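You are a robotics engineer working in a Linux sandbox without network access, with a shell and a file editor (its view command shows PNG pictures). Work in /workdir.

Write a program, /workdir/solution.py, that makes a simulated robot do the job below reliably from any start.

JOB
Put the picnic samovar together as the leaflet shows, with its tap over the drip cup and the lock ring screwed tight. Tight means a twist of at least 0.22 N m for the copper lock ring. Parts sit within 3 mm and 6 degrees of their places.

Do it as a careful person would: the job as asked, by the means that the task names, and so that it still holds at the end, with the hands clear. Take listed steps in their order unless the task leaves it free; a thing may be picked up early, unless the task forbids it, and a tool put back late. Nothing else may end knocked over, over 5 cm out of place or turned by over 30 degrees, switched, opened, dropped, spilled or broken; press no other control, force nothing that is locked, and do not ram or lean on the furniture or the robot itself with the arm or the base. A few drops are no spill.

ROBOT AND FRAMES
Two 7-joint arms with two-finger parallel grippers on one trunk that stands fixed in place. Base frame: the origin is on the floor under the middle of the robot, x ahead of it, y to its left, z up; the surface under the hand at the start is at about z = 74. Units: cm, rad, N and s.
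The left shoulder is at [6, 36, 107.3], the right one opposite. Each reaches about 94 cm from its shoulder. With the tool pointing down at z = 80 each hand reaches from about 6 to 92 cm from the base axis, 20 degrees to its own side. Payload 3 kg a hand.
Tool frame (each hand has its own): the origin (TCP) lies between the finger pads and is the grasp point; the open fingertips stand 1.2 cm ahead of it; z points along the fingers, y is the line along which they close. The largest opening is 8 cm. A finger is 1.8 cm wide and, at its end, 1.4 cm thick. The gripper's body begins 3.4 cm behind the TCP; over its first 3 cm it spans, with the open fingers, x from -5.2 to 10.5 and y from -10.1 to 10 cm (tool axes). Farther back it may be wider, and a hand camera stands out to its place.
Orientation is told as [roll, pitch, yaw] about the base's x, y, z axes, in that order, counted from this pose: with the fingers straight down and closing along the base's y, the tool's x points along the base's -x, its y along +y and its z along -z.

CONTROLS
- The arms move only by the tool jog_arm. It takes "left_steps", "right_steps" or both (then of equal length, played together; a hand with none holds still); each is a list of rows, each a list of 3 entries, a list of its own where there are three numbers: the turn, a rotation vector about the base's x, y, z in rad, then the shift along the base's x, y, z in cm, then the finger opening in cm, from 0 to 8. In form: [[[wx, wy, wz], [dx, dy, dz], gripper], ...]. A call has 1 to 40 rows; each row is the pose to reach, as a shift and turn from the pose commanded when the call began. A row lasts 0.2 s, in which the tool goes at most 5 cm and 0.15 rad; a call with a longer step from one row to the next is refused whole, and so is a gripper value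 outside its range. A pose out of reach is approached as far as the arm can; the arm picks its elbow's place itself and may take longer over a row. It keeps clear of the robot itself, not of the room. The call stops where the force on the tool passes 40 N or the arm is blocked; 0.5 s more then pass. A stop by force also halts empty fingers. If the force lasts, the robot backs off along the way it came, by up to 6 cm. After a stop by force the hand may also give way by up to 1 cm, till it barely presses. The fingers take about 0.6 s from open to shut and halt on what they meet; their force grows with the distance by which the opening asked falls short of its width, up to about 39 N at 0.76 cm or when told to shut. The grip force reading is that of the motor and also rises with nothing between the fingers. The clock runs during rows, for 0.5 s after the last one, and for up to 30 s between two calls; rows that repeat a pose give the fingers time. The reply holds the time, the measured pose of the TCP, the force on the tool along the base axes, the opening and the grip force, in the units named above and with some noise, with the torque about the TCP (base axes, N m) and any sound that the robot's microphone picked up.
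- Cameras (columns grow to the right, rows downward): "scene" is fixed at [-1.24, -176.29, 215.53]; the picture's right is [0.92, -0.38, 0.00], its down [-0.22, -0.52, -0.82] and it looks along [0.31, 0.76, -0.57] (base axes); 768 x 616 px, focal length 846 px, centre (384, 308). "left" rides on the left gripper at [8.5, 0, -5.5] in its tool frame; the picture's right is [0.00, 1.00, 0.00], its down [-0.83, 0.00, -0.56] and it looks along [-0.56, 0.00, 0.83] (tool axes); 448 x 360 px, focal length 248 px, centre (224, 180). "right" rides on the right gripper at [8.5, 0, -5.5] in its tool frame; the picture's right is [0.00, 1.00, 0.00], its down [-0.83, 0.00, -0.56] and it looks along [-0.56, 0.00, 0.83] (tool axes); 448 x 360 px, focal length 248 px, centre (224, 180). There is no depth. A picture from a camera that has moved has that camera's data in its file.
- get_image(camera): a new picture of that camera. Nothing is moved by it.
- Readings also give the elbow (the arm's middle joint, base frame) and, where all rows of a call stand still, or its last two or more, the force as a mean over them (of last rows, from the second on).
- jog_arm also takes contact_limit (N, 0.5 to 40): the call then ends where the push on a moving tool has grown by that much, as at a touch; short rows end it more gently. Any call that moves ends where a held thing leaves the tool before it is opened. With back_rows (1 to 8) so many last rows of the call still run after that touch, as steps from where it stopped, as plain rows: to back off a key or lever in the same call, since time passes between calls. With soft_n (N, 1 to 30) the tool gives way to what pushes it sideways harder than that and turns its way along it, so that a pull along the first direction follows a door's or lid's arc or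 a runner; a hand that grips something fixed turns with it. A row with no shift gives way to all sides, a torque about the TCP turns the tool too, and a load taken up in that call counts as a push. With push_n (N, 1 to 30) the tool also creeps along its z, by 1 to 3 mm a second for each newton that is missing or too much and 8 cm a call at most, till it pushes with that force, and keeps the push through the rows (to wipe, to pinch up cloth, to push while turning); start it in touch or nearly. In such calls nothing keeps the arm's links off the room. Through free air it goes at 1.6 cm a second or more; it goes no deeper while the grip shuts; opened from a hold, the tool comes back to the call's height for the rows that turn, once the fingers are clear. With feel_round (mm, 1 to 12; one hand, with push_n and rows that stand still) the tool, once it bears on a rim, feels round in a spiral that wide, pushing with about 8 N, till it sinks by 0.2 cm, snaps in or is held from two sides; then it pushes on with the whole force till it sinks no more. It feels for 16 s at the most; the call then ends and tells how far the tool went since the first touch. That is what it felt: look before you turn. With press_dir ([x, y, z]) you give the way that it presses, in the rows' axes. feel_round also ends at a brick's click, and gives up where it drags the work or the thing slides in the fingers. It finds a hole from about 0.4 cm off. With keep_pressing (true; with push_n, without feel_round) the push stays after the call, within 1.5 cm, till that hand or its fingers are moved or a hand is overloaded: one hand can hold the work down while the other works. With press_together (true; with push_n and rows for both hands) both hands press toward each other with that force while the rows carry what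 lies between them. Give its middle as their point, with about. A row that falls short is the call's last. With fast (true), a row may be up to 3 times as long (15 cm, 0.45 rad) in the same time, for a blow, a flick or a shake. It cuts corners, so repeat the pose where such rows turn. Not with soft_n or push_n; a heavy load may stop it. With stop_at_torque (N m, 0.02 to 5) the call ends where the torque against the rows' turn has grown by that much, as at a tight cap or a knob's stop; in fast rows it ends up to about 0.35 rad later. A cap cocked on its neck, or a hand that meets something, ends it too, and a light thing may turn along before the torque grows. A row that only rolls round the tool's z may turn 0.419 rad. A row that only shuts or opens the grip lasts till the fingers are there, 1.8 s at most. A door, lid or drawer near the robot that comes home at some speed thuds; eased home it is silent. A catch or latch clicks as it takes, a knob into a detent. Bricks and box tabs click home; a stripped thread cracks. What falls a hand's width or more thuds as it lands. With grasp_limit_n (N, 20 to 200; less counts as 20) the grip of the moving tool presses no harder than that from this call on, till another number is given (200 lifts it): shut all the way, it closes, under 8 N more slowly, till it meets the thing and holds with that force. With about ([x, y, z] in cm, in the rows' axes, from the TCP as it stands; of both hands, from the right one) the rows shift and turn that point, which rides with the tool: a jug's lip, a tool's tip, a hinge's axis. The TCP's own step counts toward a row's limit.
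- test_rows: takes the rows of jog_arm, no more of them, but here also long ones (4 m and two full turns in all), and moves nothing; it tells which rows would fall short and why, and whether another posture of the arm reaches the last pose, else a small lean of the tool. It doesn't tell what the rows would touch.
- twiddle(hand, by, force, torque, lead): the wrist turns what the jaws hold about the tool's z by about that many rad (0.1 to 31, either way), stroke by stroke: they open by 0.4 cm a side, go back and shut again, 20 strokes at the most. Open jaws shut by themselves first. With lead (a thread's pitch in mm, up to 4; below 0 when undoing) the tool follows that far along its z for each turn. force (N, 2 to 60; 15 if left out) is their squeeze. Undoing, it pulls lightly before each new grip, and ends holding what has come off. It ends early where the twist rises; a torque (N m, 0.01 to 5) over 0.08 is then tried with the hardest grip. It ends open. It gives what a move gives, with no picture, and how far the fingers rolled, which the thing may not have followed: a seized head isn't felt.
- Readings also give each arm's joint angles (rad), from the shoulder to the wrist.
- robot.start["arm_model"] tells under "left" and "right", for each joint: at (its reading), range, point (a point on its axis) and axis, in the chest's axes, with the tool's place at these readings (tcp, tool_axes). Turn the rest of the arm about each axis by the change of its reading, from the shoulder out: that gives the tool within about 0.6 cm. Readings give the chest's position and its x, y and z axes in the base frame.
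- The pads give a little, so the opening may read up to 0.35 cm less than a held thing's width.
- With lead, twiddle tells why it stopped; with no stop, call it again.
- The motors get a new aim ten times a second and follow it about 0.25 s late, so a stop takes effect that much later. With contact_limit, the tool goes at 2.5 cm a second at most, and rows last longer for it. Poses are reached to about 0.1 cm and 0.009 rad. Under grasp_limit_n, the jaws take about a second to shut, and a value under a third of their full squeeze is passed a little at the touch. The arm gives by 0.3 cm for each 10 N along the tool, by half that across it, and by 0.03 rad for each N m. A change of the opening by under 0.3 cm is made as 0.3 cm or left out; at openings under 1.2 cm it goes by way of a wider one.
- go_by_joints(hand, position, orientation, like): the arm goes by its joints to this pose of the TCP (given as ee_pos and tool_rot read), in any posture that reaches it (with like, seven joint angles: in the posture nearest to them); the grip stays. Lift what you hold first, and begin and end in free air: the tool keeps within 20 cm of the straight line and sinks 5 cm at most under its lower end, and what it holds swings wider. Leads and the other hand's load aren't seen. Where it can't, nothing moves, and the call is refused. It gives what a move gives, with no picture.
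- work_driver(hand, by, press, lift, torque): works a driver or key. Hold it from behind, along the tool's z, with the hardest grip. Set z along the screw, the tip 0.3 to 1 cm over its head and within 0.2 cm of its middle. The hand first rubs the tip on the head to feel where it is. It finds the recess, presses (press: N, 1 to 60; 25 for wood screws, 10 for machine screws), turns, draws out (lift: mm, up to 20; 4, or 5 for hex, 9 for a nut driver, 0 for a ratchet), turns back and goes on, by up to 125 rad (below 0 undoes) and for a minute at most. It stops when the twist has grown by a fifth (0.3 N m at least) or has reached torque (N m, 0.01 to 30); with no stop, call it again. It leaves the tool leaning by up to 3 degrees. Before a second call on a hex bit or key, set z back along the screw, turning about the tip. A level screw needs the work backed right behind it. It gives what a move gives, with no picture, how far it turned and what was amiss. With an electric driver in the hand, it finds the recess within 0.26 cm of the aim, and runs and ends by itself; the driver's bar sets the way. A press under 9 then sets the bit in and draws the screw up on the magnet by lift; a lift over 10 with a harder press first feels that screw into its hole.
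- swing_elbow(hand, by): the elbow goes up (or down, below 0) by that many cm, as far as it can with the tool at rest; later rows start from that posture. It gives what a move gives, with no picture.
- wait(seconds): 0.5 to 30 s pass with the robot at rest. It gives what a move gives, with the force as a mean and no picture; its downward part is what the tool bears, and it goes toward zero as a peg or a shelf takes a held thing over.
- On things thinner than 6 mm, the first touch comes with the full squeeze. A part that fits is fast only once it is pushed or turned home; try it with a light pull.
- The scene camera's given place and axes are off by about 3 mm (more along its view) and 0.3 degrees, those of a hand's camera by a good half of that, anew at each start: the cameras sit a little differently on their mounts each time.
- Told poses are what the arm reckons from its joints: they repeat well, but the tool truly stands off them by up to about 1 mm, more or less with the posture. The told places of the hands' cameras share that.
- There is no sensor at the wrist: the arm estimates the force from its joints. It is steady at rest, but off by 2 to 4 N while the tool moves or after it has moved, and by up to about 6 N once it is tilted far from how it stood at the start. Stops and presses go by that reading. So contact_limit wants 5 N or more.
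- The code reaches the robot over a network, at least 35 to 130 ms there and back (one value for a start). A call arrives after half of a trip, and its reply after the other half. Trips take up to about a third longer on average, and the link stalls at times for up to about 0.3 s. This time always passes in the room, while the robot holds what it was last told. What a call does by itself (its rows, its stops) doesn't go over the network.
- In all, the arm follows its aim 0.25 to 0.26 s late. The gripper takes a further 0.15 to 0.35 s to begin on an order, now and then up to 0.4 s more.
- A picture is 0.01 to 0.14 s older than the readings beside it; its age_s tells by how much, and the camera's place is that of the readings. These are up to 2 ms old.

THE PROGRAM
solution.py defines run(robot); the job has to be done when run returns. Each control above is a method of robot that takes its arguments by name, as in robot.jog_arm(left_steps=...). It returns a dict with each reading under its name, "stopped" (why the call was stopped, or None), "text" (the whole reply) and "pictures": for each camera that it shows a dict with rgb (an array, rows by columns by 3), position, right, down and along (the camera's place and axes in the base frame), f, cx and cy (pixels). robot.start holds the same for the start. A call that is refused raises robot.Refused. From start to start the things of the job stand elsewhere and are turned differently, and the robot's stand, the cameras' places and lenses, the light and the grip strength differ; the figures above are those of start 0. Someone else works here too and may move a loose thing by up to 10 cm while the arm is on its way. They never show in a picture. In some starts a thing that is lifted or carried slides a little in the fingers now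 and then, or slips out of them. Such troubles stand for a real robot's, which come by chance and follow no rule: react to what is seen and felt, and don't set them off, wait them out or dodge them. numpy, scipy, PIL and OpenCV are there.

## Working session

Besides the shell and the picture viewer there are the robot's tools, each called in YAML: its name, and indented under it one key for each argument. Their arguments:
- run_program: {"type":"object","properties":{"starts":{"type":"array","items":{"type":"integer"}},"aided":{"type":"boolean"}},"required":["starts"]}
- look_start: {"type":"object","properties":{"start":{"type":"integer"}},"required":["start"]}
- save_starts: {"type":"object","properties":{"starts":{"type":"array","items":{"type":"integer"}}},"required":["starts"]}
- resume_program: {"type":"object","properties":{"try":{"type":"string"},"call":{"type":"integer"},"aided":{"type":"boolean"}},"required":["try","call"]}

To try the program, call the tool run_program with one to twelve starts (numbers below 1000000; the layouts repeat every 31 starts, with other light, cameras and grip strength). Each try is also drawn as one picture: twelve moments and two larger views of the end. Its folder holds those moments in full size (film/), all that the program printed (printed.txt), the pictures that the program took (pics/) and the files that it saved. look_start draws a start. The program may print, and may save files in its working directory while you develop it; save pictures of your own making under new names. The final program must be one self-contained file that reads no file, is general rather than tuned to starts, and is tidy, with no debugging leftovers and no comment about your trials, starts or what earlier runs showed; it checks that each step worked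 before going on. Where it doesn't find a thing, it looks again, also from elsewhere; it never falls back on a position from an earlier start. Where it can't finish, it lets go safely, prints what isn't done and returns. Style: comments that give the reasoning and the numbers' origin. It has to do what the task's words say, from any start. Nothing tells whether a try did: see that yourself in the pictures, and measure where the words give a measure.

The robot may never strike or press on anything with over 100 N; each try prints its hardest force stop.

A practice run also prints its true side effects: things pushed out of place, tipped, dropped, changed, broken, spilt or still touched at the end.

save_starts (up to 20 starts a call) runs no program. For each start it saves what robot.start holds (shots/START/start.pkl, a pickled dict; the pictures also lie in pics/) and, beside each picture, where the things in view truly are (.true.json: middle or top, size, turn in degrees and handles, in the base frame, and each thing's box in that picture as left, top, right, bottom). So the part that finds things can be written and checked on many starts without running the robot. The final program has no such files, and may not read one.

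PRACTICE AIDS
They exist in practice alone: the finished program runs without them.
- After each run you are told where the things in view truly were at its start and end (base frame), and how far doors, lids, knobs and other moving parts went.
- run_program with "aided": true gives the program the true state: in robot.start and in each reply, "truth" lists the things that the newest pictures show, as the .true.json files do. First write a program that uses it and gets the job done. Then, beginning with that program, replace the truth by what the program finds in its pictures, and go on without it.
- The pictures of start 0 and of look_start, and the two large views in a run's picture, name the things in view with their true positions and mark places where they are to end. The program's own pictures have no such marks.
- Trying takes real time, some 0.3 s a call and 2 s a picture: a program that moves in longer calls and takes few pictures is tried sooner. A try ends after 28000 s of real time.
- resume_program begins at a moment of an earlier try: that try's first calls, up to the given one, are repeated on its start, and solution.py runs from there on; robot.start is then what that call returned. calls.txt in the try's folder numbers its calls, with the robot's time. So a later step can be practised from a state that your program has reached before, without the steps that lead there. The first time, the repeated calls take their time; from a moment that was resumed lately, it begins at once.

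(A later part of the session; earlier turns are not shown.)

```bash
cd /workdir; cat src/e_arm.py src/f_table.py
```

```text
# ---------------------------------------------------------------- the arms

class Mishap(Exception):
    """A step went wrong in a way that a fresh look and another try may mend."""


class Arm:
    """One arm: its readings, its reach, and its moves along lines."""
    # From the arm's model: the wrist lies 20.7 cm behind the TCP and 8.8 cm beside the tool's axis,
    # and at most 71.9 cm from the shoulder. The last joint's range is -3.65 to 2.08 rad; TWIST keeps inside it.
    WRIST_BACK, WRIST_ASIDE, STRETCH, TWIST = 20.7, 8.8, 71.9, (-3.3, 1.85)

    def __init__(self, robot, side):
        self.robot, self.side, self.sign = robot, side, 1 if side == "left" else -1
        chest = frame(robot.start["chest position"], np.transpose(robot.start["chest axes"]))
        self.shoulder = carry(chest, robot.start["arm_model"][side]["point"][0])
        self.held, self.grip = None, None  # the part in the fingers, and its pose in the tool's frame
        self.source = None  # the part's pose and the tool's when it was taken, and the opening round it
        self.drops = {}     # the poses in which parts were last held before they slipped
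        self.mounts = []    # measures of the camera's mount
        self.read(robot.start)
        self.opening = min(self.width, 8.0)

    def read(self, reply):
        roll, pitch, yaw = reply[self.side + "_tool_rot"]
        self.pose = tool_at(reply[self.side + "_ee_pos"], yaw, pitch, roll)
        self.width, self.torque = reply[self.side + "_width"], reply[self.side + "_torque"]
        return reply

    def look(self):
        """A view through this hand's camera. The first ones with open fingers also tell its true mount."""
        picture = self.robot.get_image(camera=self.side)["pictures"][self.side]
        if len(self.mounts) < 5 and self.width > 7.5 and not self.held:
            self.mounts.append(mount_error(View(picture, self.pose, self.width)))
        return View(picture, self.pose, self.width, np.median(self.mounts or [np.zeros(3)], 0))

    def bearing(self, pose):
        return np.arctan2(*(pose[:3, 3] - self.shoulder)[1::-1])

    def angles(self, pose):
        """Yaw, pitch and roll of a pose, the yaw taken within the last joint's range."""
        roll, pitch, yaw = Rotation.from_matrix(pose[:3, :3] @ TOOL_DOWN).as_euler("xyz")
        near = self.bearing(pose) + self.sign * np.mean(self.TWIST)
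        return np.array([near + wrap(yaw - near), pitch, roll])

    def line(self, one, two, spacing=1.0):
        """Poses from one to the other, that many cm apart; 12 cm count for a rad, about the hand's own size."""
        start, swing, way = self.angles(one), self.angles(two) - self.angles(one), (two - one)[:3, 3]
        count = int(max(np.linalg.norm(way[:2]), 12 * np.abs(swing).max()) / spacing) + 2
        return [tool_at(one[:3, 3] + share * way, *(start + share * swing)) for share in np.linspace(0, 1, count)]

    def rows(self, poses):
        """Rows count from the measured pose, so each call also takes out the last one's error."""
        return {self.side + "_steps": [[turn_vector(pose[:3, :3] @ self.pose[:3, :3].T).tolist(),
                                        (pose[:3, 3] - self.pose[:3, 3]).tolist(), float(self.opening)]
                                       for pose in poses]}

    def can_follow(self, *poses):
        """Whether the joints allow a way through the poses; with a steeply leaning tool, reach alone doesn't tell."""
        way = [pose for one, two in zip((self.pose, *poses), poses) for pose in self.line(one, two, 10)[1:]]
        return "fall short" not in self.robot.test_rows(**self.rows(way))["text"]

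    def wrist(self, pose):
        behind = pose[:3, 3] - self.WRIST_BACK * pose[:3, 2]
        home = self.shoulder - behind
        return behind + self.WRIST_ASIDE * unit(home - (home @ pose[:3, 2]) * pose[:3, 2])

    def spare(self, pose):
        """How many cm farther the arm could stretch at this pose."""
        return self.STRETCH - np.linalg.norm(self.wrist(pose) - self.shoulder)

    def within_reach(self, pose):
        """The pose, drawn level toward the shoulder as far as need be."""
        while (lack := 0.7 - self.spare(pose)) > 0:
            pose = shifted(pose, (lack + 0.05) * unit((self.shoulder - pose[:3, 3]) * [1, 1, 0]))
        return pose

    def forearm(self, pose):
        """Points along the underside of the wrist and forearm, which are about 14 cm thick."""
        wrist = self.wrist(pose)
        along = unit((self.shoulder - wrist) * [1, 1, 0])
        round_it = [7 * (np.sin(a) * np.cross(UP, along) - np.cos(a) * UP) for a in np.linspace(-1.6, 1.6, 11)]
        return np.array([wrist + back * along + out for back in range(-4, 24, 2) for out in round_it])

    def move(self, *poses, opening=None, step=4.0, rest=1, **options):
        """Goes through the poses at step cm a row; tells whether a touch under contact_limit ended it."""
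        self.opening = self.opening if opening is None else opening
        poses = [self.pose, *poses]
        legs = [(b[:3, 3] - a[:3, 3], turn_vector(b[:3, :3] @ a[:3, :3].T)) for a, b in zip(poses, poses[1:])]
        # 0.03 rad of turn count as a cm, which keeps the fastest rows within their limit of 0.15 rad.
        ends = np.cumsum([0] + [max(np.linalg.norm(way), np.linalg.norm(swing) / 0.03, 1e-6) for way, swing in legs])
        path = []
        for done in np.linspace(0, ends[-1], int(ends[-1] / step) + 2)[1:]:
            k = np.searchsorted(ends, done) - 1
            share = (done - ends[k]) / (ends[k + 1] - ends[k])
            path.append(frame(poses[k][:3, 3] + share * legs[k][0], turn(share * legs[k][1]) @ poses[k][:3, :3]))
        path += [poses[-1]] * rest
        for first in range(0, len(path), 40):
            stopped = self.read(self.robot.jog_arm(**self.rows(path[first:first + 40]), **options))["stopped"]
            if self.held and (self.width < 0.15 or "left the tool" in (stopped or "")):
                lost, self.held = self.held, None
                self.drops[lost] = self.pose @ self.grip
                raise Mishap(f"the {lost} slipped out of the fingers")
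            if stopped and options:
                return True
            missed = np.linalg.norm(self.pose[:3, 3] - path[first:first + 40][-1][:3, 3])
            if stopped or (missed > 1.0 and "push_n" not in options):
                raise Mishap(f"the {self.side} arm was held up: {stopped or 'out of reach'}")
        return False

    def feel(self, pose, limit=6.0):
        """Creeps to the pose; tells whether it met something first. 6 N is just above the reading's drift."""
        return self.move(pose, step=0.25 if self.held else 0.5, contact_limit=limit)

    def fingers_to(self, opening):
        self.move(self.pose, opening=opening, rest=2)

    def things(self):
        """The hand and what it holds, as (shape, pose)."""
        load = [(SHAPES[self.held], self.pose @ self.grip)] if self.held else []
        return [(PALM, self.pose), *fingers(self.pose, self.width), *load]


# ---------------------------------------------------------------- the table

LEANS = (0, -0.1, -0.2, -0.3, -0.45, -0.6, 0.15)  # rad; leaning ahead adds about 3 cm of reach for each 0.2
TABLE, TRAY_FLOOR = 74.0, 0.6  # the top's height as the task gives it; a tray's floor above that
TOPPLED = 0.15  # rad of tilt from which a part no longer suits its usual grasp

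# grasp: the tool's pose against the part. back: the way in which it comes from, for each cm of height.
# opening, width: of the fingers, round the part and on it. goal: the pose that the part is to get.
Plan = collections.namedtuple("Plan", "cost arm grasp back opening width goal", defaults=[None] * 6)
NO_PLAN = Plan(np.inf)


def skin_of(things, spacing):
    return np.concatenate([carry(pose, shape.skin(spacing)[0]) for shape, pose in things])


def distances(points, things):
    """How far each point is from the things, told up to 3 cm."""
    least = np.full(len(points), 3.0)
    for shape, pose in things:
        near = np.linalg.norm(points - carry(pose, shape.middle), axis=1) < shape.radius + 3
        if near.any():
            least[near] = np.minimum(least[near], shape.distance(carry(inverse(pose), points[near])))
    return least


def clearance(points, things):
    return distances(points, things).min()


def lowest(things):
    return skin_of(things, 0.4)[:, 2].min()


def headroom(name, pose, tool):
    """How far the tool rises from a grasp till its fingertips, 1.2 cm ahead, are over the part."""
    return skin_of([(SHAPES[name], pose)], 0.4)[:, 2].max() - tool[2, 3] + 1.2


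def bears(lower, upper):
    return upper is not None and (upper == lower or bears(lower, PARTS[upper].on))


class Table:
    """What stands on the table, as last seen."""

    def __init__(self):
        self.trays, self.stands = [], []
        self.poses = {}   # of the parts that no hand holds
        self.seated = []  # the parts of the samovar so far

    def things(self, *without):
        return ([(TRAY, pose) for pose in self.trays] + [(STAND, pose) for pose in self.stands]
                + [(SHAPES[name], pose) for name, pose in self.poses.items() if name not in without])

    def screens(self):
        """The things that may hide a fallen part."""
        return [(FOOT_BODY if shape is SHAPES["foot"] else shape, pose) for shape, pose in self.things()]

    def loose(self):
        return [name for name in self.poses if name not in self.seated]

    def toppled(self, name):
        return tilt_of(self.poses[name]) > TOPPLED

    def imagine(self, without=(), **poses):
        """A copy of the table with some parts gone or elsewhere."""
        table = copy.copy(self)
        table.poses = {name: pose for name, pose in {**self.poses, **poses}.items() if name not in without}
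        return table

    def on_tray(self, points, inset=0.0):
        inside = [(np.abs(carry(inverse(pose), points)[:, :2]) < TRAY_HALF - inset).all(1) for pose in self.trays]
        return np.any([np.zeros(len(points), bool), *inside], 0)

    def level(self, points):
        """The height of the ground at the points."""
        return TABLE + TRAY_FLOOR * self.on_tray(points)

    def grounded(self, name, pose):
        """The pose, raised or lowered till the part bears on the ground."""
        points = skin_of([(SHAPES[name], pose)], 0.5)
        return shifted(pose, UP * (self.level(points) - points[:, 2]).max())

    def settled(self, name, pose):
        """A pose that was seen, made exact where the part stands on the ground within the error of sight."""
        if name == "ring" and pose[2, 2] < 0:  # it is the same either way up
            pose = pose @ frame(2 * SHAPES[name].middle, turn([np.pi, 0, 0]))
        standing = self.grounded(name, upright(*pose[:3, 3], heading_of(pose)))
        return standing if tilt_of(pose) < 0.07 and abs(standing[2, 3] - pose[2, 3]) < 0.25 else pose

    def taken(self, name, pose, things=None):
        """Whether the part would pass through another one there, more than by a touch."""
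        parts = [thing for thing in things or self.things(name) if thing[0] not in (TRAY, STAND)]
        return (distances(skin_of([(SHAPES[name], pose)], 0.5), parts) < 0.05).mean() > 0.04

    def span(self):
        """From where to where along x the top is known to be free: as far as the trays show, and 2 cm more."""
        ends = [carry(pose, (*(TRAY_HALF * corner), 0))[0] for pose in self.trays
                for corner in itertools.product((-1, 1), repeat=2)]
        return min(ends) - 2, max(ends) + 2

    def relief(self):
        """A function that tells, for points, the height of the highest thing within 2 cm.

        Sight from afar is good to 1 cm, and the arm cuts corners by as much."""
        origin, cell = np.array([0, -100]), 0.5
        heights = np.full((260, 400), TABLE, np.float32)

        def cells(points):
            return tuple(np.clip((points[:, :2] - origin) / cell, 0, np.array(heights.shape) - 1).astype(int).T)

        for thing in self.things():
            points = skin_of([thing], 0.5)
            np.maximum.at(heights, cells(points), points[:, 2])
        heights = cv2.dilate(heights, cv2.getStructuringElement(cv2.MORPH_ELLIPSE, (9, 9)))
        return lambda points: heights[cells(points)]

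    def seat(self, name):
        """Where a part belongs. The tank may sit a little askew on the foot; what it bears goes by the two's mean."""
        part, heading = PARTS[name], heading_of(self.poses["foot"])
        if part.on != "foot":
            heading += wrap(heading_of(self.poses["tank"]) - heading) / 2
        return upright(*carry(self.poses[part.on], part.seat), heading)

    def off_seat(self, name):
        """A part's pose against its seat, less those turns that change nothing."""
        off, alike = inverse(self.seat(name)) @ self.poses[name], PARTS[name].alike
        spin = heading_of(off) if SHAPES[name].round else alike[np.abs(wrap(heading_of(off) - alike)).argmin()]
        return off @ upright(0, 0, 0, -spin)

    def in_seat(self, name):
        """The task allows 0.3 cm and 6 degrees; a part that has gone into its seat has less than half that play."""
        off = self.off_seat(name)
        return np.linalg.norm(off[:3, 3]) < 0.35 and tilt_of(off) < 0.07

    def samovar(self):
        """The parts put together so far as one shape, in the foot's frame."""
        back = inverse(self.poses["foot"])
        return Shape.joined([(SHAPES[name], back @ self.poses[name]) for name in self.seated])

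    def set(self, name, pose):
        """Notes a part's pose. In the samovar all parts shift with it, and those that it bears turn with it."""
        if name in self.seated:
            old = self.poses[name]
            for other in self.seated:
                self.poses[other] = (pose @ inverse(old) @ self.poses[other] if bears(name, other)
                                     else shifted(self.poses[other], pose[:3, 3] - old[:3, 3]))
        self.poses[name] = pose

    # ------------------------------------------------------------ ways and grasps

    def route(self, arm, goal, opening):
        """A way for the hand over all things. A load is kept low, and goes round other parts where that is lower."""
        line, relief = arm.line(arm.pose, goal), self.relief()
        shares, slope = np.linspace(0, 1, len(line)), 1.5 if arm.held else 0.3
        across = unit(np.cross(UP, (goal - arm.pose)[:3, 3]))
        # Heights are known to 0.3 cm; the palm's and the forearm's own sizes less well.
        tips = carry(inverse(arm.pose), skin_of(arm.things()[1:] + fingers(arm.pose, opening), 1.0))
        palm, margin = PALM.skin(1.0)[0], 1.2 if arm.held else 2.5

        def need(pose):
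            groups = (carry(pose, tips), margin), (np.r_[carry(pose, palm), arm.forearm(pose)], 2.5)
            return pose[2, 3] + max((relief(points) - points[:, 2]).max() + gap for points, gap in groups)

        ways = []
        for bow in (0, 4, -4, 8, -8, 12, -12)[:7 if arm.held and len(line) > 12 else 1]:
            way = [shifted(pose, across * bow * np.sin(np.pi * share)) for pose, share in zip(line, shares)]
            for _ in range(2):  # drawing a pose within reach may bring it over other things
                needs = np.array([need(pose) for pose in way])
                needs[[0, -1]] = np.maximum(needs[[0, -1]], [arm.pose[2, 3], goal[2, 3]])
                heights = (needs - slope * len(way) * np.abs(shares[:, None] - shares)).max(1)
                way = [arm.within_reach(at_height(pose, z)) for pose, z in zip(way, heights)]
            ahead = np.array([pose[0, 3] for pose in way])
            # Near the top's edge a part that slips would end on the floor.
            risk = np.maximum(self.span()[0] + 8 - ahead, ahead + 10 - self.span()[1]).clip(0).mean() if arm.held else 0
            ways.append((heights.mean() + 0.06 * abs(bow) + risk, way))
        return min(ways, key=lambda entry: entry[0])[1]

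    def awkwardness(self, arm, tool, opening, things, rise):
        """How ill the pose suits the arm, which has to rise that far from it; infinite where it can't be taken."""
        twist = arm.sign * (arm.angles(tool)[0] - arm.bearing(tool))
        spare = min(arm.spare(tool), arm.spare(shifted(tool, UP * rise)))
        if not arm.TWIST[0] < twist < arm.TWIST[1] or spare < 0.4:
            return np.inf
        tips = skin_of(fingers(tool, opening), 0.4)
        body = np.r_[skin_of([(PALM, tool)], 0.8), arm.forearm(tool)]
        # The fingers have to pass close by; the rest of the hand is less well known, and kept farther off.
        gaps = np.array([clearance(tips, things), clearance(body, things), body[:, 2].min() - TABLE])
        if (gaps < [0.0, 0.35, 1.0]).any():
            return np.inf
        beyond = body[body[:, 2] < TABLE + 25, 0].max(initial=0) - self.span()[1]  # the leaflet stands there
        return (3 * (np.maximum([1.0, 2.0, 2.0] - gaps, 0) ** 2).sum() + 0.3 * max(0, 3 - spare) ** 2
                + 0.4 * twist ** 2 + 0.2 * max(0, beyond) ** 2)

    def plan(self, name, goal, arms):
        """The least awkward way to move a part to the goal; with no goal, to set it upright on a tray."""
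        if self.toppled(name):
            plans = itertools.islice(self.toppled_plans(name, goal, arms), 6)
            return min(plans, key=lambda plan: plan.cost, default=NO_PLAN)
        plan = self.standing_plan(name, goal, arms)
        return plan if plan.arm else self.standing_plan(name, goal, arms, cramped=True)

    def standing_plan(self, name, goal, arms, cramped=False):
        """Where it is cramped, the fingers open less and take the drawer higher up, over a tray's rim."""
        part, pose, others = PARTS[name], self.poses[name], self.things(name)
        stops = [goal] if part.entry[2] else [goal, goal @ frame(part.entry)]
        opening, best = min(part.opening, part.width + 0.9) if cramped else part.opening, NO_PLAN
        for lean, cant, arm in itertools.product(LEANS, part.cants, arms):
            toll = 4 * abs(lean) + 12 * lean ** 2
            if toll > best.cost:
                continue
            # A lean lowers a corner of the 1.8 cm wide fingertips; the grasp rises by as much.
            rise = 0.9 * abs(np.sin(lean)) - 1.2 * (1 - np.cos(lean)) + 0.6 * (cramped and name == "drawer")
            grasps = [upright(*(part.hold + UP * rise), yaw) @ frame(axes=turn([cant, 0, 0])) @ tool_at(0, 0, lean)
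                      for yaw in part.closing]
            picks = [self.awkwardness(arm, pose @ grasp, opening, self.things(), 3) for grasp in grasps]
            if toll + min(picks) >= best.cost:
                continue
            puts = [sum(self.awkwardness(arm, stop @ grasp, opening, others, part.entry[2] + 3) for stop in stops)
                    for grasp in grasps]
            for (i, one), (j, two) in itertools.product(enumerate(part.closing), repeat=2):
                cost = toll + picks[i] + puts[j]
                if cost < best.cost and np.abs(wrap(two - one - part.alike)).min() < 1e-6:
                    best = Plan(cost, arm, grasps[i], UP, opening, part.width, goal @ upright(0, 0, 0, two - one))
        return best

    def toppled_grasps(self, name):
        """Grasps of a toppled part from above, with the closing line about level: (grasp, its pitch, width)."""
        pose, pitches = self.poses[name], np.arange(-24, 24) * np.pi / 24
        level = np.arctan2(pose[2, 1], pose[2, 0]) + ANY[:12]
        for (point, width, yaws), cant, flip in itertools.product(WAISTS[name], PARTS[name].cants, HALF):
            for yaw, pitch in itertools.product(level if yaws is None else [yaws], pitches):
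                waist = pose @ upright(0, 0, 0, yaw) @ frame(point, turn([cant, 0, 0])) @ tool_at(0, flip, pitch)
                if abs(waist[2, 1]) < 0.35 and waist[2, 2] < -0.5:
                    # The hand rises till its fingertips clear the ground, as long as the waist stays on the pads.
                    tips = skin_of(fingers(waist, width + 1.3), 0.4)
                    least = max(0, (self.level(tips) + 0.05 - tips[:, 2]).max())
                    for rise in (least, least + 0.5):
                        if rise * abs(waist[2, 0]) < 0.75 and rise * abs(waist[2, 2]) < 1.05 - 0.2 * (name != "key"):
                            yield inverse(pose) @ shifted(waist, UP * rise), pitch, width

    def toppled_plans(self, name, goal, arms):
        """Ways to take a toppled part with the hand leaning one way and to put it with the hand leaning the other.

        The hand can swing by about 1.5 rad. A part that needs more is let go as near upright as can be."""
        pose, shape, ways = self.poses[name], SHAPES[name], []
        for grasp, pitch, width in self.toppled_grasps(name):
            for lean in [pitch] if goal is not None else [pitch, -0.3, -0.45, -0.6, -0.8, 0.7, 0.85, 1.0, 1.15]:
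                tool, lack = tool_at(0, 0, lean), abs(wrap(pitch - lean))
                floor = lowest([(shape, tool @ inverse(grasp)), *fingers(tool, width)])
                if abs(lean) < 1.4 and lack < max(0.1, tilt_of(pose) - 0.9) and (
                        goal is not None or lowest([(PALM, tool)]) > floor + 0.6):
                    toll = 20 * lack + 4 * (lean ** 2 + np.arccos(-(pose @ grasp)[2, 2]) ** 2)
                    ways.append((toll, grasp, lean, width, floor))
        for (toll, grasp, lean, width, floor), arm in itertools.product(sorted(ways, key=lambda way: way[0]), arms):
            tool, opening = pose @ grasp, min(width + 1.3, 8)
            back, room = tool[:3, 2] / tool[2, 2], headroom(name, pose, tool)
            cost = toll + self.awkwardness(arm, tool, opening, self.things(), 2)
            over = [shifted(tool, back * room * share) for share in (0.3, 0.6, 1)]
            if cost == np.inf or any(self.awkwardness(arm, o, opening, self.things(), 0) == np.inf for o in over):
                continue
            if not arm.can_follow(over[-1], tool):
                continue
            if goal is None:
                ends = self.set_downs(name, grasp, lean, floor, arm.angles(tool)[0])
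            else:
                ends = [goal @ upright(0, 0, 0, spin) for spin in PARTS[name].alike]
            rated = ((self.awkwardness(arm, end @ grasp, opening, self.things(name), 5), end) for end in ends)
            for put, end in itertools.islice((entry for entry in rated if entry[0] < 30), 3):
                if arm.can_follow(over[-1], tool, *(shifted(p, UP * 5) for p in (tool, end @ grasp)), end @ grasp):
                    yield Plan(cost + put, arm, grasp, back, opening, width, end)
                    break

    def set_downs(self, name, grasp, lean, floor, yaw):
        """Poses on the trays for a part in a leaning hand, those first that ask the least way and turn."""
        options = itertools.product(self.places(name)[:30], np.arange(-5, 7) * np.pi / 6)
        for place, swing in sorted(options, key=lambda option: np.linalg.norm(option[0] - self.poses[name][:3, 3])
                                   + 5 * abs(option[1])):
            pose = tool_at(0, yaw + swing, lean) @ inverse(grasp)
            pose = shifted(pose, place - (*pose[:2, 3], floor))
            if self.roomy(name, pose):
                yield pose

    def places(self, name):
        """Bare places on the trays' floors, those nearest to a part first."""
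        grid = [(x, y, TRAY_FLOOR) for x in np.arange(-10, 11, 2.5) for y in np.arange(-9, 10, 3)]
        places = np.concatenate([carry(tray, grid) for tray in self.trays])
        places = places[distances(places + UP, [t for t in self.things(name) if t[0] is not TRAY]) >= 3]
        return sorted(places, key=lambda place: np.linalg.norm(place - self.poses[name][:3, 3]))

    def roomy(self, name, pose):
        """Whether a part would be within a tray's rim there, with room for the fingers all round it."""
        points = skin_of([(SHAPES[name], pose)], 0.7)
        return (self.on_tray(points[points[:, 2] < TABLE + 2.5], 1.5).all()
                and clearance(points, [thing for thing in self.things(name) if thing[0] is not TRAY]) > 1.8)

    def aside(self, name, goal, arms):
        """A loose part that keeps the hands from moving this one, and a free spot for it."""
        # The key needs its stand; of the others, the large ones are left standing where that will do.
        gone = {other for other in self.loose() if other not in (name, "key") and not self.toppled(other)}
        if self.imagine(gone).plan(name, goal, arms).arm:
            for other in sorted(gone, key=lambda other: -SHAPES[other].radius):
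                if self.imagine(gone - {other}).plan(name, goal, arms).arm:
                    gone.remove(other)
            for other in sorted(gone, key=lambda other: SHAPES[other].radius):
                spots = (frame(place, self.poses[other][:3, :3]) for place in self.places(other))
                for spot in itertools.islice((spot for spot in spots if self.roomy(other, spot)), 40):
                    if (self.plan(other, spot, arms).arm
                            and self.imagine(gone - {other}, **{other: spot}).plan(name, goal, arms).arm):
                        return other, spot
        raise Mishap(f"neither hand can take the {name} where it lies")

    def plan_twist(self, arms):
        """The least awkward way to turn the ring: its cost, the arm that turns, the arm that holds the
        tank, and that one's pose against the tank, from the side at the handle nearest to it."""
        plans, over_ring = [], tool_at(self.poses["ring"][:3, 3] + PARTS["ring"].hold)
        for (turner, holder), lean in itertools.product((arms, arms[::-1]), (-1.1, -1.0, -0.9)):
            grasp = tool_at(np.multiply(HANDLE, (1, holder.sign, 1)), -holder.sign * np.pi / 2, lean)
            cost = sum(self.awkwardness(holder, self.poses["tank"] @ grasp @ frame((0, 0, -back)), 8,
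                                        self.things("tank"), 0) for back in (0, 6))
            # The turning hand has to point straight down, so it can't lean for more reach.
            spare = turner.spare(over_ring)
            cost += 5 * (lean + 1.1) + (2 * max(0, 2 - spare) ** 2 if spare > 0.3 else np.inf)
            plans.append((cost, turner, holder, grasp))
        return min(plans, key=lambda plan: plan[0])

    def rehearse(self, site, arms):
        """How awkward the steps with little choice of grasp would be with the foot at that site."""
        trial, cost = self.imagine(foot=site), 0
        for name in ("cup", "drawer", "grate", "tank", "key", "lid", "ring"):
            if name in ("drawer", "key") and name in self.loose() and not self.toppled(name):
                cost += trial.standing_plan(name, trial.seat(name), arms).cost
            trial.poses[name] = trial.seat(name)
        return cost + trial.plan_twist(arms)[0]

    def site(self, arms):
        """Where the foot is to stand: near where it is, with room for the hands and in reach of both."""
        foot, others = self.poses["foot"], self.things("foot", *self.seated)
        drawer = frame(np.add(PARTS["drawer"].seat, PARTS["drawer"].entry))
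        room = skin_of([(SHAPES["foot"], np.eye(4)), (SHAPES["drawer"], drawer)], 0.7)
        front, sites = min(self.span()[0], carry(foot, room)[:, 0].min()), []
        for dx, dy, swing in itertools.product(*[np.arange(-12, 13) * 1.5] * 2, np.arange(-4, 5) * 0.12):
            site = upright(foot[0, 3] + dx, foot[1, 3] + dy, TABLE, heading_of(foot) + swing)
            spare = min(arm.spare(tool_at(site[:3, 3] + 22 * UP)) for arm in arms)
            cost = 0.5 * np.hypot(dx, dy) + 4 * abs(swing) + 5 * bool(dx or dy or swing)
            sites.append((cost + max(0, 1 - spare) ** 2 + 15 * max(0, abs(heading_of(site)) - 0.25), site))
        rehearsed = []
        for cost, site in sorted(sites, key=lambda entry: entry[0]):
            points = carry(site, room)
            if points[:, 0].min() >= front - 1e-6 and clearance(points, others) > 1.3:
                rehearsed.append((cost + self.rehearse(site, arms), site))
                if sum(entry[0] < np.inf for entry in rehearsed) == 20 or len(rehearsed) == 300:
                    break
        cost, site = min(rehearsed, key=lambda entry: entry[0], default=(np.inf, None))
        if cost == np.inf:
            raise Mishap("there is no free place for the foot")
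        return site
```

```bash
cd /workdir; sed -n 1,300p src/g_job.py
```

```text
# ---------------------------------------------------------------- the job

SURE, DOUBTFUL = 0.42, 0.3  # supports: a part's true outline gets 0.5 to 0.9, a wrong one about CHANCE
# Places of the TCP, 30 cm over the table. The first three show all of it; the others look behind things.
LOOKOUTS = [(60, -32), (60, 30), (60, 1), (64, -52), (64, 52), (70, -16), (70, 16), (50, -12), (50, 12)]
TWIST = 0.34  # N m: the 0.22 asked for, and twice the noise of a difference of two readings
STROKE = 4.1  # rad of the wrist's 5.7, well clear of its stops
ASKEW = np.radians(3)  # a part turned by more is set right: half of what the task allows


class Job:
    def __init__(self, robot):
        self.robot, self.table = robot, Table()
        self.arms = [Arm(robot, side) for side in ("left", "right")]
        self.site = None  # where the foot was last found to stand well

    # ------------------------------------------------------------ getting about

    def travel(self, arm, goal, opening=None):
        """Straight up, across and straight down."""
        way = self.table.route(arm, goal, opening or arm.width)
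        if way[0][2, 3] > arm.pose[2, 3] + 0.5:
            arm.move(way[0], step=2.0 if arm.held else 3.0, rest=0)
        arm.move(*way[1:], opening=opening, step=3.0 if arm.held else 4.0, rest=0)
        arm.move(goal, step=2.0)

    def park(self, arm):
        """Takes a hand back to its own side, off the table."""
        place = tool_at((46, 40 * arm.sign, TABLE + 31))
        if np.linalg.norm((place - arm.pose)[:3, 3]) > 3:
            self.travel(arm, place)

    def other(self, arm):
        return self.arms[arm is self.arms[0]]

    def hover(self, name, plan):
        """Brings the open fingers 5 cm over a part, the other hand being out of the way."""
        self.park(self.other(plan.arm))
        pose = self.table.poses[name]
        place = shifted(pose @ plan.grasp, plan.back * headroom(name, pose, pose @ plan.grasp) + 5 * unit(plan.back))
        self.travel(plan.arm, plan.arm.within_reach(place), opening=plan.opening)

    def view_from(self, tool, arm=None):
        """A view with the tool at that pose, or as near it as reach and room allow."""
        arm = arm or self.arms[int(tool[1, 3] < 0)]
        if abs(self.other(arm).pose[1, 3] - tool[1, 3]) < 45:
            self.park(self.other(arm))
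        tool = arm.within_reach(tool)
        while clearance(skin_of([(PALM, tool), *fingers(tool, 8)], 1.0), self.table.things()) < 2:
            tool = arm.within_reach(shifted(tool, (-0.5, 0, 1)))
        self.travel(arm, tool, opening=8)
        return arm.look()

    def front_view(self, arm):
        """A view from over the drip cup, which shows the foot, the tank and its tap together."""
        return self.view_from(self.table.poses["foot"] @ tool_at((-13, 0, 27)), arm)

    def circle(self, shape, pose, yaws=(-1.1, 0, 1.1)):
        """Close views of a thing from several sides; from this height it is in the middle of the picture."""
        return [self.view_from(tool_at(carry(pose, shape.middle) + UP * (7 + shape.radius), yaw)) for yaw in yaws]

    # ------------------------------------------------------------ finding things

    def survey(self, wanted):
        """Looks over the whole table, from more and more places while something is missing."""
        table, views, searched = self.table, [], 0
        trusted = set() if table.poses else set(PARTS)  # before anything has happened, all parts stand upright
        for x, y in LOOKOUTS:
            views.append(self.view_from(tool_at((x, y, TABLE + 30))))
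            # The parts' heights go by the trays, so these have to be known first.
            if len(views) >= 3 and (searched or self.find_trays(views)):
                if not searched:
                    self.confirm(views)
                    trusted |= set(table.poses) - {wanted}
                self.find_parts(views, views[searched:])
                searched = len(views)
                if len(table.poses) == len(PARTS):
                    break
        if not searched:
            raise Mishap("the two trays are nowhere to be seen")
        if "foot" not in table.poses:
            raise Mishap("the foot is nowhere to be seen")
        for name in sorted(set(PARTS) - {"foot", *table.seated}, key=lambda name: -SHAPES[name].radius):
            if name not in trusted or name not in table.poses:
                self.study(name, views)
        if wanted not in table.poses:
            raise Mishap(f"the {wanted} is nowhere to be seen")

    def find_trays(self, views):
        """Tells whether the views show both trays. Their rims are faint and partly hidden, so less support will do."""
        found = [search(view, TRAY, headings(TRAY, np.pi), lambda points: TABLE, []) for view in views]
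        poses = self.table.trays + [pose for merit, pose in found if merit > DOUBTFUL]
        trays = []
        for seen in sorted((fit(views, TRAY, pose, resting(TRAY, pose, 0.4)) for pose in poses), key=weight)[::-1]:
            if seen.support > DOUBTFUL and all(np.linalg.norm((seen.pose - tray)[:2, 3]) > 26 for tray in trays):
                trays.append(at_height(seen.pose, TABLE))
        if len(trays) >= 2:
            self.table.trays = trays[:2]
        return len(trays) >= 2

    def confirm(self, views):
        """Finds the samovar again, and forgets the loose parts that are not where they were."""
        table = self.table
        if table.seated:
            shape, pose, others = table.samovar(), table.poses["foot"], table.things(*table.seated)
            seen = fit(views, shape, pose, resting(shape, pose, 0.4), others)
            if seen.support < SURE:
                merit, pose = max((search(view, shape, headings(shape), table.level, []) for view in views),
                                  key=lambda entry: entry[0])
                if merit > seen.support:
                    seen = fit(views, shape, pose, resting(shape, pose, 0.4), others)
            table.set("foot", at_height(seen.pose, TABLE))
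        for name in table.loose():
            pose = table.poses.pop(name)
            seen = fit(views, SHAPES[name], pose, resting(SHAPES[name], pose, 0.2), table.things())
            if seen.support > SURE and seen.share > 0.3:
                table.poses[name] = at_height(seen.pose, pose[2, 3])

    def find_parts(self, views, fresh):
        """Searches the fresh views for missing parts that stand upright, and judges what it finds by all views."""
        table = self.table
        # The large parts come first, so that their edges can't be taken for the small ones'.
        for names in (("foot", "tank", "lid", "pot"), PARTS, PARTS):
            found = []
            for name, view in itertools.product([name for name in names if name not in table.poses], fresh):
                shape, span = (KEY_IN_STAND, np.pi) if name == "key" else (SHAPES[name], 2 * np.pi)
                others = [thing for thing in table.things() if name != "key" or thing[0] is not STAND]
                merit, pose = search(view, shape, headings(shape, span), table.level, others)
                if merit > SURE:
                    seen = fit(views, shape, pose, resting(shape, pose, 0.2), others)
                    found.append((merit + 2 * seen.support, name, table.grounded(name, seen.pose)))
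            for _, name, pose in sorted(found, key=lambda entry: -entry[0]):
                if name not in table.poses and not table.taken(name, pose):
                    table.poses[name] = pose
                    table.stands = [pose] if name == "key" else table.stands

    def study(self, name, views):
        """Looks closely at each place where a part may be, till it is found, lying in whatever way.

        These are: where it seems to stand, where it was dropped, where the views show its colour, and its seat."""
        table, shape = self.table, SHAPES[name]
        guesses = [table.poses.pop(name)] if name in table.poses else []
        guesses += [table.grounded(name, arm.drops.pop(name)) for arm in self.arms if name in arm.drops]
        guesses += [frame(at - shape.middle) for at in stray_places(views, shape, table.level, table.things())[:3]]
        seat = table.seat(name) if name == list(PARTS)[len(table.seated)] else None
        for guess in guesses + [seat] * (seat is not None):
            close, middle, screens = self.circle(shape, guess), carry(guess, shape.middle), table.screens()
            if guess is seat:  # there it lies in front of the samovar, which must not be masked out
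                poses = tumbled(close, shape, middle, lambda points: seat[2, 3], [])
            else:
                strays = stray_places(close, shape, table.level, table.things())
                places = [middle] + [place for place in strays if np.linalg.norm(place - middle) < 12][:1]
                poses = [pose for place in places for pose in tumbled(close, shape, place, table.level, screens)]
            sightings = [fit(close, shape, pose, adrift(shape, 0.25), screens) for pose in (guess, *poses)]
            # Most parts land upright, and the dark drawer looks much the same upside down.
            for seen in sorted(sightings, key=lambda seen: -weight(seen) * (1 + 0.1 * (tilt_of(seen.pose) < TOPPLED))):
                pose = table.settled(name, seen.pose)
                home = seat is not None and table.imagine(**{name: pose}).in_seat(name)
                # In its seat a part is half hidden and shaded, and touches its neighbours.
                if seen.support > DOUBTFUL if home else seen.support > SURE and not table.taken(name, pose, screens):
                    table.poses[name] = pose
                    return

    def locate(self, name, views, slide, load=(), least=DOUBTFUL):
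        """Measures a part anew, near where it was last seen. Standing, its height is known better than seen."""
        shape, pose = SHAPES[name], self.table.poses[name]
        toppled = self.table.toppled(name)
        seen = fit(views, shape, pose, adrift(shape, slide / 2) if toppled else resting(shape, pose, slide),
                   [*self.table.things(name), *load])
        if seen.share > 0.15:  # else it is too well hidden to tell anything
            if seen.support < least:
                raise Mishap(f"the {name} is not where it was")
            self.table.set(name, at_height(seen.pose, pose[2, 3]) if not toppled else seen.pose)
        return seen

    def recognise(self, name, view):
        """Makes sure from close by of what was seen from afar: which part it is, and which way it faces."""
        table = self.table
        seen, others = self.locate(name, [view], 0.35), table.things(name)
        pose = table.poses[name]
        if name in table.seated or table.toppled(name):
            return seen
        if name in ("tank", "pot"):
            table.poses[name] = at_height(righted(view, SHAPES[name], seen, others).pose, pose[2, 3])
        for rival in LOOKALIKES * (name in LOOKALIKES):
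            if rival != name and rival not in table.seated:
                better = fit([view], SHAPES[rival], pose, resting(SHAPES[rival], pose, 0.5), others)
                if better.support > seen.support + 0.15:
                    table.poses[rival] = table.grounded(rival, better.pose)
                    del table.poses[name]
                    raise Mishap(f"what was taken for the {name} is the {rival}")
        return seen

    def watch(self, view):
        """Makes sure that none of the parts in full view has been moved."""
        for name in {"foot", *self.table.loose()}:
            shape, pose = SHAPES[name], self.table.poses[name]
            seen = fit([view], shape, pose, resting(shape, pose, 0.25), self.table.things(name))
            if seen.share > 0.7 and seen.support < CHANCE:
                raise Mishap(f"the {name} is not where it was")

    def locate_held(self, arm, view):
        """Measures the held part anew. Between the pads it mostly slides along them and tips round their axis."""
        shape, expected = SHAPES[arm.held], arm.pose @ arm.grip
        firm, slid = (fit([view], shape, expected, spread, self.table.things(), about=arm.pose)
                      for spread in ([0.06, 0.04, 0.06, 0.005, 0.01, 0.01],
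                                     [0.35, 0.05, 0.45, 0.2 / shape.radius, 0.1, 0.04]))
        # While it sits firmly, its height is known better from where it was taken than by sight.
        seen = firm._replace(pose=at_height(firm.pose, expected[2, 3]))
        if slid.support > firm.support + 0.06 or abs(firm.pose[2, 3] - expected[2, 3]) > 0.25:
            seen = slid
        if seen.support < DOUBTFUL:
            raise Mishap(f"the {arm.held} has shifted in the fingers")
        arm.grip = inverse(arm.pose) @ seen.pose

    # ------------------------------------------------------------ taking and placing

    def take(self, name, goal):
        """Grasps and lifts a part so that it can go to the goal, after moving aside what is in the way."""
        table = self.table
        for _ in range(5):
            plan = table.plan(name, goal, self.arms)
            if not plan.arm:
                self.shift(*table.aside(name, goal, self.arms))
                continue
            self.hover(name, plan)
            expected = table.poses[name]
            seen = self.recognise(name, plan.arm.look())
            if apart(SHAPES[name], expected, table.poses[name]) < 1.0:
                self.grasp(name, plan, max(DOUBTFUL, 0.6 * seen.support))
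                self.draw_out(plan.arm)
                return plan
        raise Mishap(f"the {name} can't be got at")

    def grasp(self, name, plan, least=DOUBTFUL):
        table, arm = self.table, plan.arm

        def over(height):
            return arm.within_reach(shifted(table.poses[name] @ plan.grasp, plan.back * height))

        # Someone may move the part at any time, so it is looked for again just over it and between the fingers.
        for height in (headroom(name, table.poses[name], over(0)) + 0.8, 0):
            if arm.feel(over(height), 8) and arm.pose[2, 3] > over(height + 0.25)[2, 3]:
                raise Mishap(f"the fingers met something over the {name}")
            view = arm.look()
            self.locate(name, [view], 0.1, least=least if height else DOUBTFUL)
        self.watch(view)
        if np.linalg.norm((over(0) - arm.pose)[:3, 3]) > 0.15:
            arm.feel(over(0), 8)
        arm.fingers_to(0)
        if abs(arm.width - plan.width) > 0.3:
            arm.fingers_to(plan.opening)
            raise Mishap(f"the fingers missed the {name}")
        pose = table.poses[name]
        arm.held, arm.grip, arm.source = name, inverse(arm.pose) @ pose, (pose, arm.pose, plan.opening)
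        arm.grip[1, 3] -= (arm.grip @ plan.grasp)[1, 3]  # closing has drawn it to the middle between the pads
        if name not in table.seated:
            del table.poses[name]

    def draw_out(self, arm):
        """Raises the held part slowly out of whatever it stands in: the key's stand is 1.2 cm deep."""
        if arm.held == "drawer":  # it can't rise while it is part way in its slot
            seat = self.table.seat("drawer")
            x, y, _ = (inverse(seat) @ arm.pose @ arm.grip)[:3, 3] - PARTS["drawer"].entry
            if abs(x) < 1 and 0 < y < 8:
                arm.move(shifted(arm.pose, -y * seat[:3, 1]), step=0.5, rest=0)
        arm.move(arm.within_reach(shifted(arm.pose, UP * 1.5)), step=0.7, rest=0)

    def let_go(self, arm, z):
        """Opens the fingers and draws them up; the part settles upright at that height."""
        name, pose = arm.held, arm.pose @ arm.grip
        room = headroom(name, pose, arm.pose)
        self.table.set(name, upright(*pose[:2, 3], z, heading_of(pose)))
        arm.held = None
        arm.fingers_to(arm.source[2])
        arm.move(shifted(arm.pose, UP * 0.5), arm.within_reach(shifted(arm.pose, UP * (room + 4))), step=1.5)

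    def set_down(self, arm, tool, z):
        """Lowers the held part with the tool at that pose, till the ground bears it."""
        arm.move(arm.within_reach(shifted(tool, UP * 1.2)), step=0.7)
        arm.feel(arm.within_reach(shifted(tool, UP * -0.6)), 12 if arm.held == "foot" else 6)  # the foot weighs 13 N
        self.let_go(arm, z)

    def tool_for(self, arm, goal, planned):
        """The tool's pose that gives the held part that pose; the planned one where it can't make up for a tip."""
        tool, others = goal @ inverse(arm.grip), self.table.things(arm.held)
        if self.table.awkwardness(arm, tool, arm.width, others, 2) < np.inf and arm.can_follow(shifted(tool, UP)):
            return tool
        return planned

    def shift(self, name, spot):
        """Moves a part to another place on the table; a toppled one, with no place given, to where it can stand."""
        plan = self.take(name, spot)
        arm, tool = plan.arm, plan.goal @ inverse(plan.arm.grip)
        if name == "foot":  # it stays between the trays, and passes over their rims at this height
            arm.move(arm.within_reach(shifted(tool, UP * 2.0)), step=1.0)
        else:
            self.travel(arm, arm.within_reach(shifted(tool, UP * 2.5)))
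            with contextlib.suppress(Mishap):
                self.locate_held(arm, arm.look())
```

```bash
cd /workdir; sed -n 300,600p src/g_job.py
```

```text
                self.locate_held(arm, arm.look())
                tool = self.tool_for(arm, plan.goal, tool)
        self.set_down(arm, tool, plan.goal[2, 3])

    def put_back(self, arm):
        """Sets the held part down where it came from."""
        home, tool, _ = arm.source
        if arm.held not in self.table.seated:
            self.draw_out(arm)
            tool = self.tool_for(arm, home, tool)
            self.travel(arm, arm.within_reach(shifted(tool, UP * 2.5)))
        self.set_down(arm, tool, home[2, 3])

    def put(self, arm, goal):
        """Brings the held part into its seat, measuring both anew on the way down."""
        table, name, part = self.table, arm.held, PARTS[arm.held]
        inward, views = -unit(part.entry), []
        spin = upright(0, 0, 0, heading_of(goal) - heading_of(table.seat(name)))
        # A part that stops on its seat's rim is short by the entry's whole depth; heights are known to 0.15 cm.
        home = np.clip(np.linalg.norm(part.entry) / 3, 0.2, 0.3)
        # The drawer is slid in 0.08 cm over its floor, which is half of its play.
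        start, lift = (0.4 * UP, 0 * UP) if part.entry[2] else (0.08 * UP, 0.08 * UP)

        def tool(offset):
            return table.seat(name) @ frame(offset) @ spin @ inverse(arm.grip)

        def way():
            return table.seat(name)[:3, :3] @ inward

        def is_home():
            return (tool(0 * UP) - arm.pose)[:3, 3] @ way() < home

        def measure(slide):
            views.append(arm.look())
            self.locate_held(arm, views[-1])
            self.locate(part.on, views[-2:], slide, [(SHAPES[name], arm.pose @ arm.grip)])

        self.travel(arm, arm.within_reach(tool(part.entry + 3.5 * UP)))
        measure(0.2)
        for attempt in range(3):
            arm.move(tool(part.entry + 0.9 * UP), step=1.0)
            measure(0.08)
            arm.move(tool(part.entry + start), step=0.5)
            for limit in (6, 10):
                arm.feel(tool(0.6 * inward + lift), limit)
                if is_home():
                    return
            if attempt:
                arm.move(arm.pose, rest=3, push_n=10, feel_round=3, press_dir=way().tolist())
                if is_home():
                    return
            arm.move(tool(part.entry + start), step=0.7, rest=0)
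        raise Mishap(f"the {name} does not go into its seat")

    # ------------------------------------------------------------ the leaflet's steps

    def sight_in_seat(self, name, views, depth=0.0):
        """The pose in which the views show a part that should be in its seat, or that much deeper."""
        table, shape = self.table, SHAPES[name]
        self.locate(PARTS[name].on, views, 0.1)
        expected = upright(*(table.seat(name)[:3, 3] - depth * UP), heading_of(table.poses[name]))
        spread = [0.15, 0.15, 0.15, 0.02, 0.02, 1e-4 if shape.round else 0.4 / shape.radius]
        seen = fit(views, shape, expected, spread, table.things(name))
        if seen.support < DOUBTFUL:
            raise Mishap(f"the {name} is not to be seen in its seat")
        return seen.pose

    def check_seat(self, name, views):
        """Makes sure that a part sits in its seat; tells by how much it is turned there."""
        table = self.table
        pose = table.poses[name] = self.sight_in_seat(name, views)
        if not table.in_seat(name):
            raise Mishap(f"the {name} sits off its seat")
        table.poses[name] = upright(*pose[:2, 3], table.seat(name)[2, 3], heading_of(pose))
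        return heading_of(table.off_seat(name))

    def square(self, name, look):
        """Checks a part in the views that look() gives, and turns it in its seat while it is askew."""
        table = self.table
        for turns_left in (2, 1, 0):
            askew = self.check_seat(name, look())
            if abs(askew) < ASKEW * (1 if turns_left else 2):
                return
            plan = table.plan(name, table.poses[name], self.arms)
            if not (turns_left and plan.arm):
                raise Mishap(f"the {name} stays askew")
            self.hover(name, plan)
            self.grasp(name, plan)
            axis = frame((plan.arm.pose @ plan.arm.grip)[:3, 3])
            plan.arm.move(axis @ upright(0, 0, 0, -askew) @ inverse(axis) @ plan.arm.pose, step=0.5)
            self.let_go(plan.arm, table.seat(name)[2, 3])

    def inspect(self, name, arm):
        """The key's thin bow shows its heading only from the side; the tank's shows best beside the foot's."""
        if name == "key":
            self.square(name, lambda: self.circle(SHAPES[name], self.table.poses[name], (-1, 1)))
        elif name == "tank":
            self.square(name, lambda: [self.front_view(arm)])
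        elif name == "pot":
            self.square(name, lambda: self.circle(SHAPES[name], self.table.poses[name], [0]))
        else:
            self.check_seat(name, [arm.look()] if arm else self.circle(SHAPES[name], self.table.poses[name], [0]))

    def stand_foot(self):
        """Shifts the foot, if it stands where the hands would lack room or reach."""
        table = self.table
        if self.site is None or apart(SHAPES["foot"], self.site, table.poses["foot"]) > 1.5:
            site = table.site(self.arms)
            if apart(SHAPES["foot"], site, table.poses["foot"]) > 0.5:
                self.shift("foot", site)
                arm = min(self.arms, key=lambda arm: np.linalg.norm((arm.pose - site)[:2, 3]))
                self.locate("foot", [self.front_view(arm)], 0.3)
            self.site = table.poses["foot"]

    def stand_up(self, name):
        """Sets a toppled part upright. One that lies upside down needs a first round to get onto its side."""
        for _ in range(4):
            if not self.table.toppled(name):
                return
            self.shift(name, None)
            self.study(name, [])
            if name not in self.table.poses:
                raise Mishap(f"the {name} has rolled away")
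        raise Mishap(f"the {name} won't stand up")

    def assemble(self, name):
        table, arm = self.table, None
        if "tank" not in table.seated:  # till then the foot can still be taken by its socket
            self.stand_foot()
        if name != "foot":
            if not (table.in_seat(name) and abs(heading_of(table.off_seat(name))) < 0.3):
                if name != "key":  # which can't stand by itself, and goes from where it lies into the tap
                    self.stand_up(name)
                plan = self.take(name, table.seat(name))
                arm = plan.arm
                self.put(arm, plan.goal)
                self.let_go(arm, table.seat(name)[2, 3])
            self.inspect(name, arm)
        table.seated.append(name)

    def hold_tank(self, arm, grasp):
        """Takes the tank by the handle on this arm's side, and turns its tap over the cup."""
        table = self.table
        self.travel(arm, table.poses["tank"] @ grasp @ frame((0, 0, -6)), opening=8)
        self.locate("tank", [arm.look()], 0.25)
        tool = table.poses["tank"] @ grasp
        arm.move(tool @ frame((0, 0, -3)), step=1.5, rest=0)
        if arm.feel(tool, 8) and np.linalg.norm((tool - arm.pose)[:3, 3]) > 0.6:
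            raise Mishap("the fingers met something at the tank's handle")
        arm.fingers_to(HANDLE_LENGTH - 0.36)  # which presses with about 19 N
        if abs(arm.width - HANDLE_LENGTH) > 0.2:
            raise Mishap("the fingers missed the tank's handle")
        # Under the ring's twist the arm and the pads will give by about 0.015 rad, clockwise.
        square = upright(*table.poses["tank"][:3, 3], heading_of(table.poses["foot"]) + 0.015)
        arm.move(square @ grasp, step=0.3)
        table.set("tank", square)

    def free_tank(self, arm):
        arm.fingers_to(8)
        arm.move(arm.pose @ frame((0, 0, -6)), step=1.5, rest=0)
        self.park(arm)

    def twist(self, arm):
        """Winds the ring a little farther and lets go; tells by how much the wrist's torque fell with that."""
        arm.move(arm.pose @ upright(0, 0, 0, 0.04), step=0.3, rest=3)  # 0.02 rad take up the arms' give
        wound = arm.torque[2]
        arm.fingers_to(6.5)
        return wound - arm.torque[2]

    def screw(self, arm, holder):
        """Turns the ring down in strokes of the wrist, till it takes the twist.

        The lid is a hard stop, and a fast stroke into it would jolt the loose parts out of their seats. So the
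        last stroke is slow, and the grip so light that the pads slip at about 0.4 N m."""
        table, lead, squeeze = self.table, RING_PITCH / (2 * np.pi), 20
        first = arm.bearing(table.poses["ring"]) + arm.sign * np.mean(arm.TWIST) + STROKE / 2

        def tool(angle, height=0.0):
            return tool_at(table.poses["ring"][:3, 3] + PARTS["ring"].hold + UP * height, first - angle)

        self.travel(arm, arm.within_reach(tool(0, 6)), opening=7.5)
        try:
            self.locate("ring", [arm.look()], 0.1, holder.things())
            arm.move(tool(0, 2), step=1.5)
            arm.feel(tool(0), 8)
            for _ in range(8):  # the thread's three turns take five strokes
                arm.move(arm.pose, opening=0, rest=2, grasp_limit_n=squeeze)
                if abs(arm.width - PARTS["ring"].width) > 0.35:
                    raise Mishap("the fingers missed the lock ring")
                left = table.poses["ring"][2, 3] - table.seat("ring")[2, 3] + RING_TRAVEL
                stopped = arm.move(*(tool(angle, -lead * angle) for angle in np.linspace(0, STROKE, 5)[1:]),
                                   step=4.5 if left > lead * (STROKE + 1) else 1.3, stop_at_torque=0.25)
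                turned = first - arm.angles(arm.pose)[0]
                table.poses["ring"] = shifted(table.poses["ring"], -UP * min(lead * turned, left))
                if stopped and self.twist(arm) > TWIST:
                    return
                squeeze = 200 if stopped else squeeze  # which is no limit
                arm.fingers_to(6.5)
                arm.move(*(tool(angle) for angle in np.linspace(turned, 0, 5)[1:]), step=4.5)
            raise Mishap("the lock ring does not come tight")
        finally:
            arm.move(arm.pose, opening=7.5, rest=2, grasp_limit_n=200)
            arm.move(shifted(arm.pose, UP * 0.5), arm.within_reach(shifted(arm.pose, UP * 6)), step=1.5)

    def tighten(self):
        """Screws the ring down with one hand, while the other keeps the tank from turning along."""
        table = self.table
        cost, arm, holder, handle = table.plan_twist(self.arms)
        if cost == np.inf:
            raise Mishap("the hands have no room to turn the lock ring")
        self.park(arm)
        try:
            self.hold_tank(holder, handle)
            self.screw(arm, holder)
        finally:
            self.free_tank(holder)
        if self.sight_in_seat("ring", [arm.look()], RING_TRAVEL)[2, 3] > table.seat("ring")[2, 3] - RING_TRAVEL / 2:
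            raise Mishap("the lock ring has not come down on the lid")
        if abs(self.check_seat("tank", [self.front_view(arm)])) > 1.5 * ASKEW:
            raise Mishap("the tap has turned away from the cup")

    def review(self):
        """A last look at the whole samovar, from where the hand is well clear of it."""
        table = self.table
        shape, foot = table.samovar(), table.poses["foot"]
        view = self.view_from(foot @ tool_at((-25, 0, 28), pitch=-0.5))
        if fit([view], shape, foot, resting(shape, foot, 0.3), table.things(*PARTS)).support < DOUBTFUL:
            raise Mishap("the samovar no longer looks as it was put together")

    # ------------------------------------------------------------ the whole

    def free_hands(self):
        """Sets down what a hand still holds, if need be right where it is, and raises the hands off the work."""
        for arm in self.arms:
            with contextlib.suppress(Mishap):
                if arm.held:
                    self.put_back(arm)
            if arm.held:
                arm.held = None
                with contextlib.suppress(Mishap):
                    arm.feel(at_height(arm.pose, TABLE))
                arm.fingers_to(min(arm.width + 2, 8))
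            with contextlib.suppress(Mishap):
                rise = np.clip(TABLE + 30 - arm.pose[2, 3], 0, 12)
                arm.move(shifted(arm.pose, UP * min(rise, 1)), arm.within_reach(shifted(arm.pose, UP * rise)), step=2.0)

    def persist(self, name, step):
        """Does a step; after a mishap it frees the hands, looks round and tries again."""
        for tries_left in range(5, -1, -1):
            try:
                if tries_left < 5 or name not in self.table.poses:
                    self.survey(name)
                return step()
            except Mishap as mishap:
                print(f"{mishap}; {'trying again' if tries_left else 'giving up'}")
                self.free_hands()
                if not tries_left:
                    raise

    def run(self):
        for name in PARTS:
            self.persist(name, functools.partial(self.assemble, name))
            if name == "ring":
                self.persist(name, self.tighten)
                # The key sits loosely in the tap, and may have been shaken round.
                self.persist("key", functools.partial(self.inspect, "key", None))
        self.review()


def run(robot):
    job = Job(robot)
    try:
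        job.run()
    except (Mishap, robot.Refused) as trouble:
        print("Not done:", trouble)
        with contextlib.suppress(Mishap, robot.Refused):
            job.free_hands()
            for arm in job.arms:
                job.park(arm)
```

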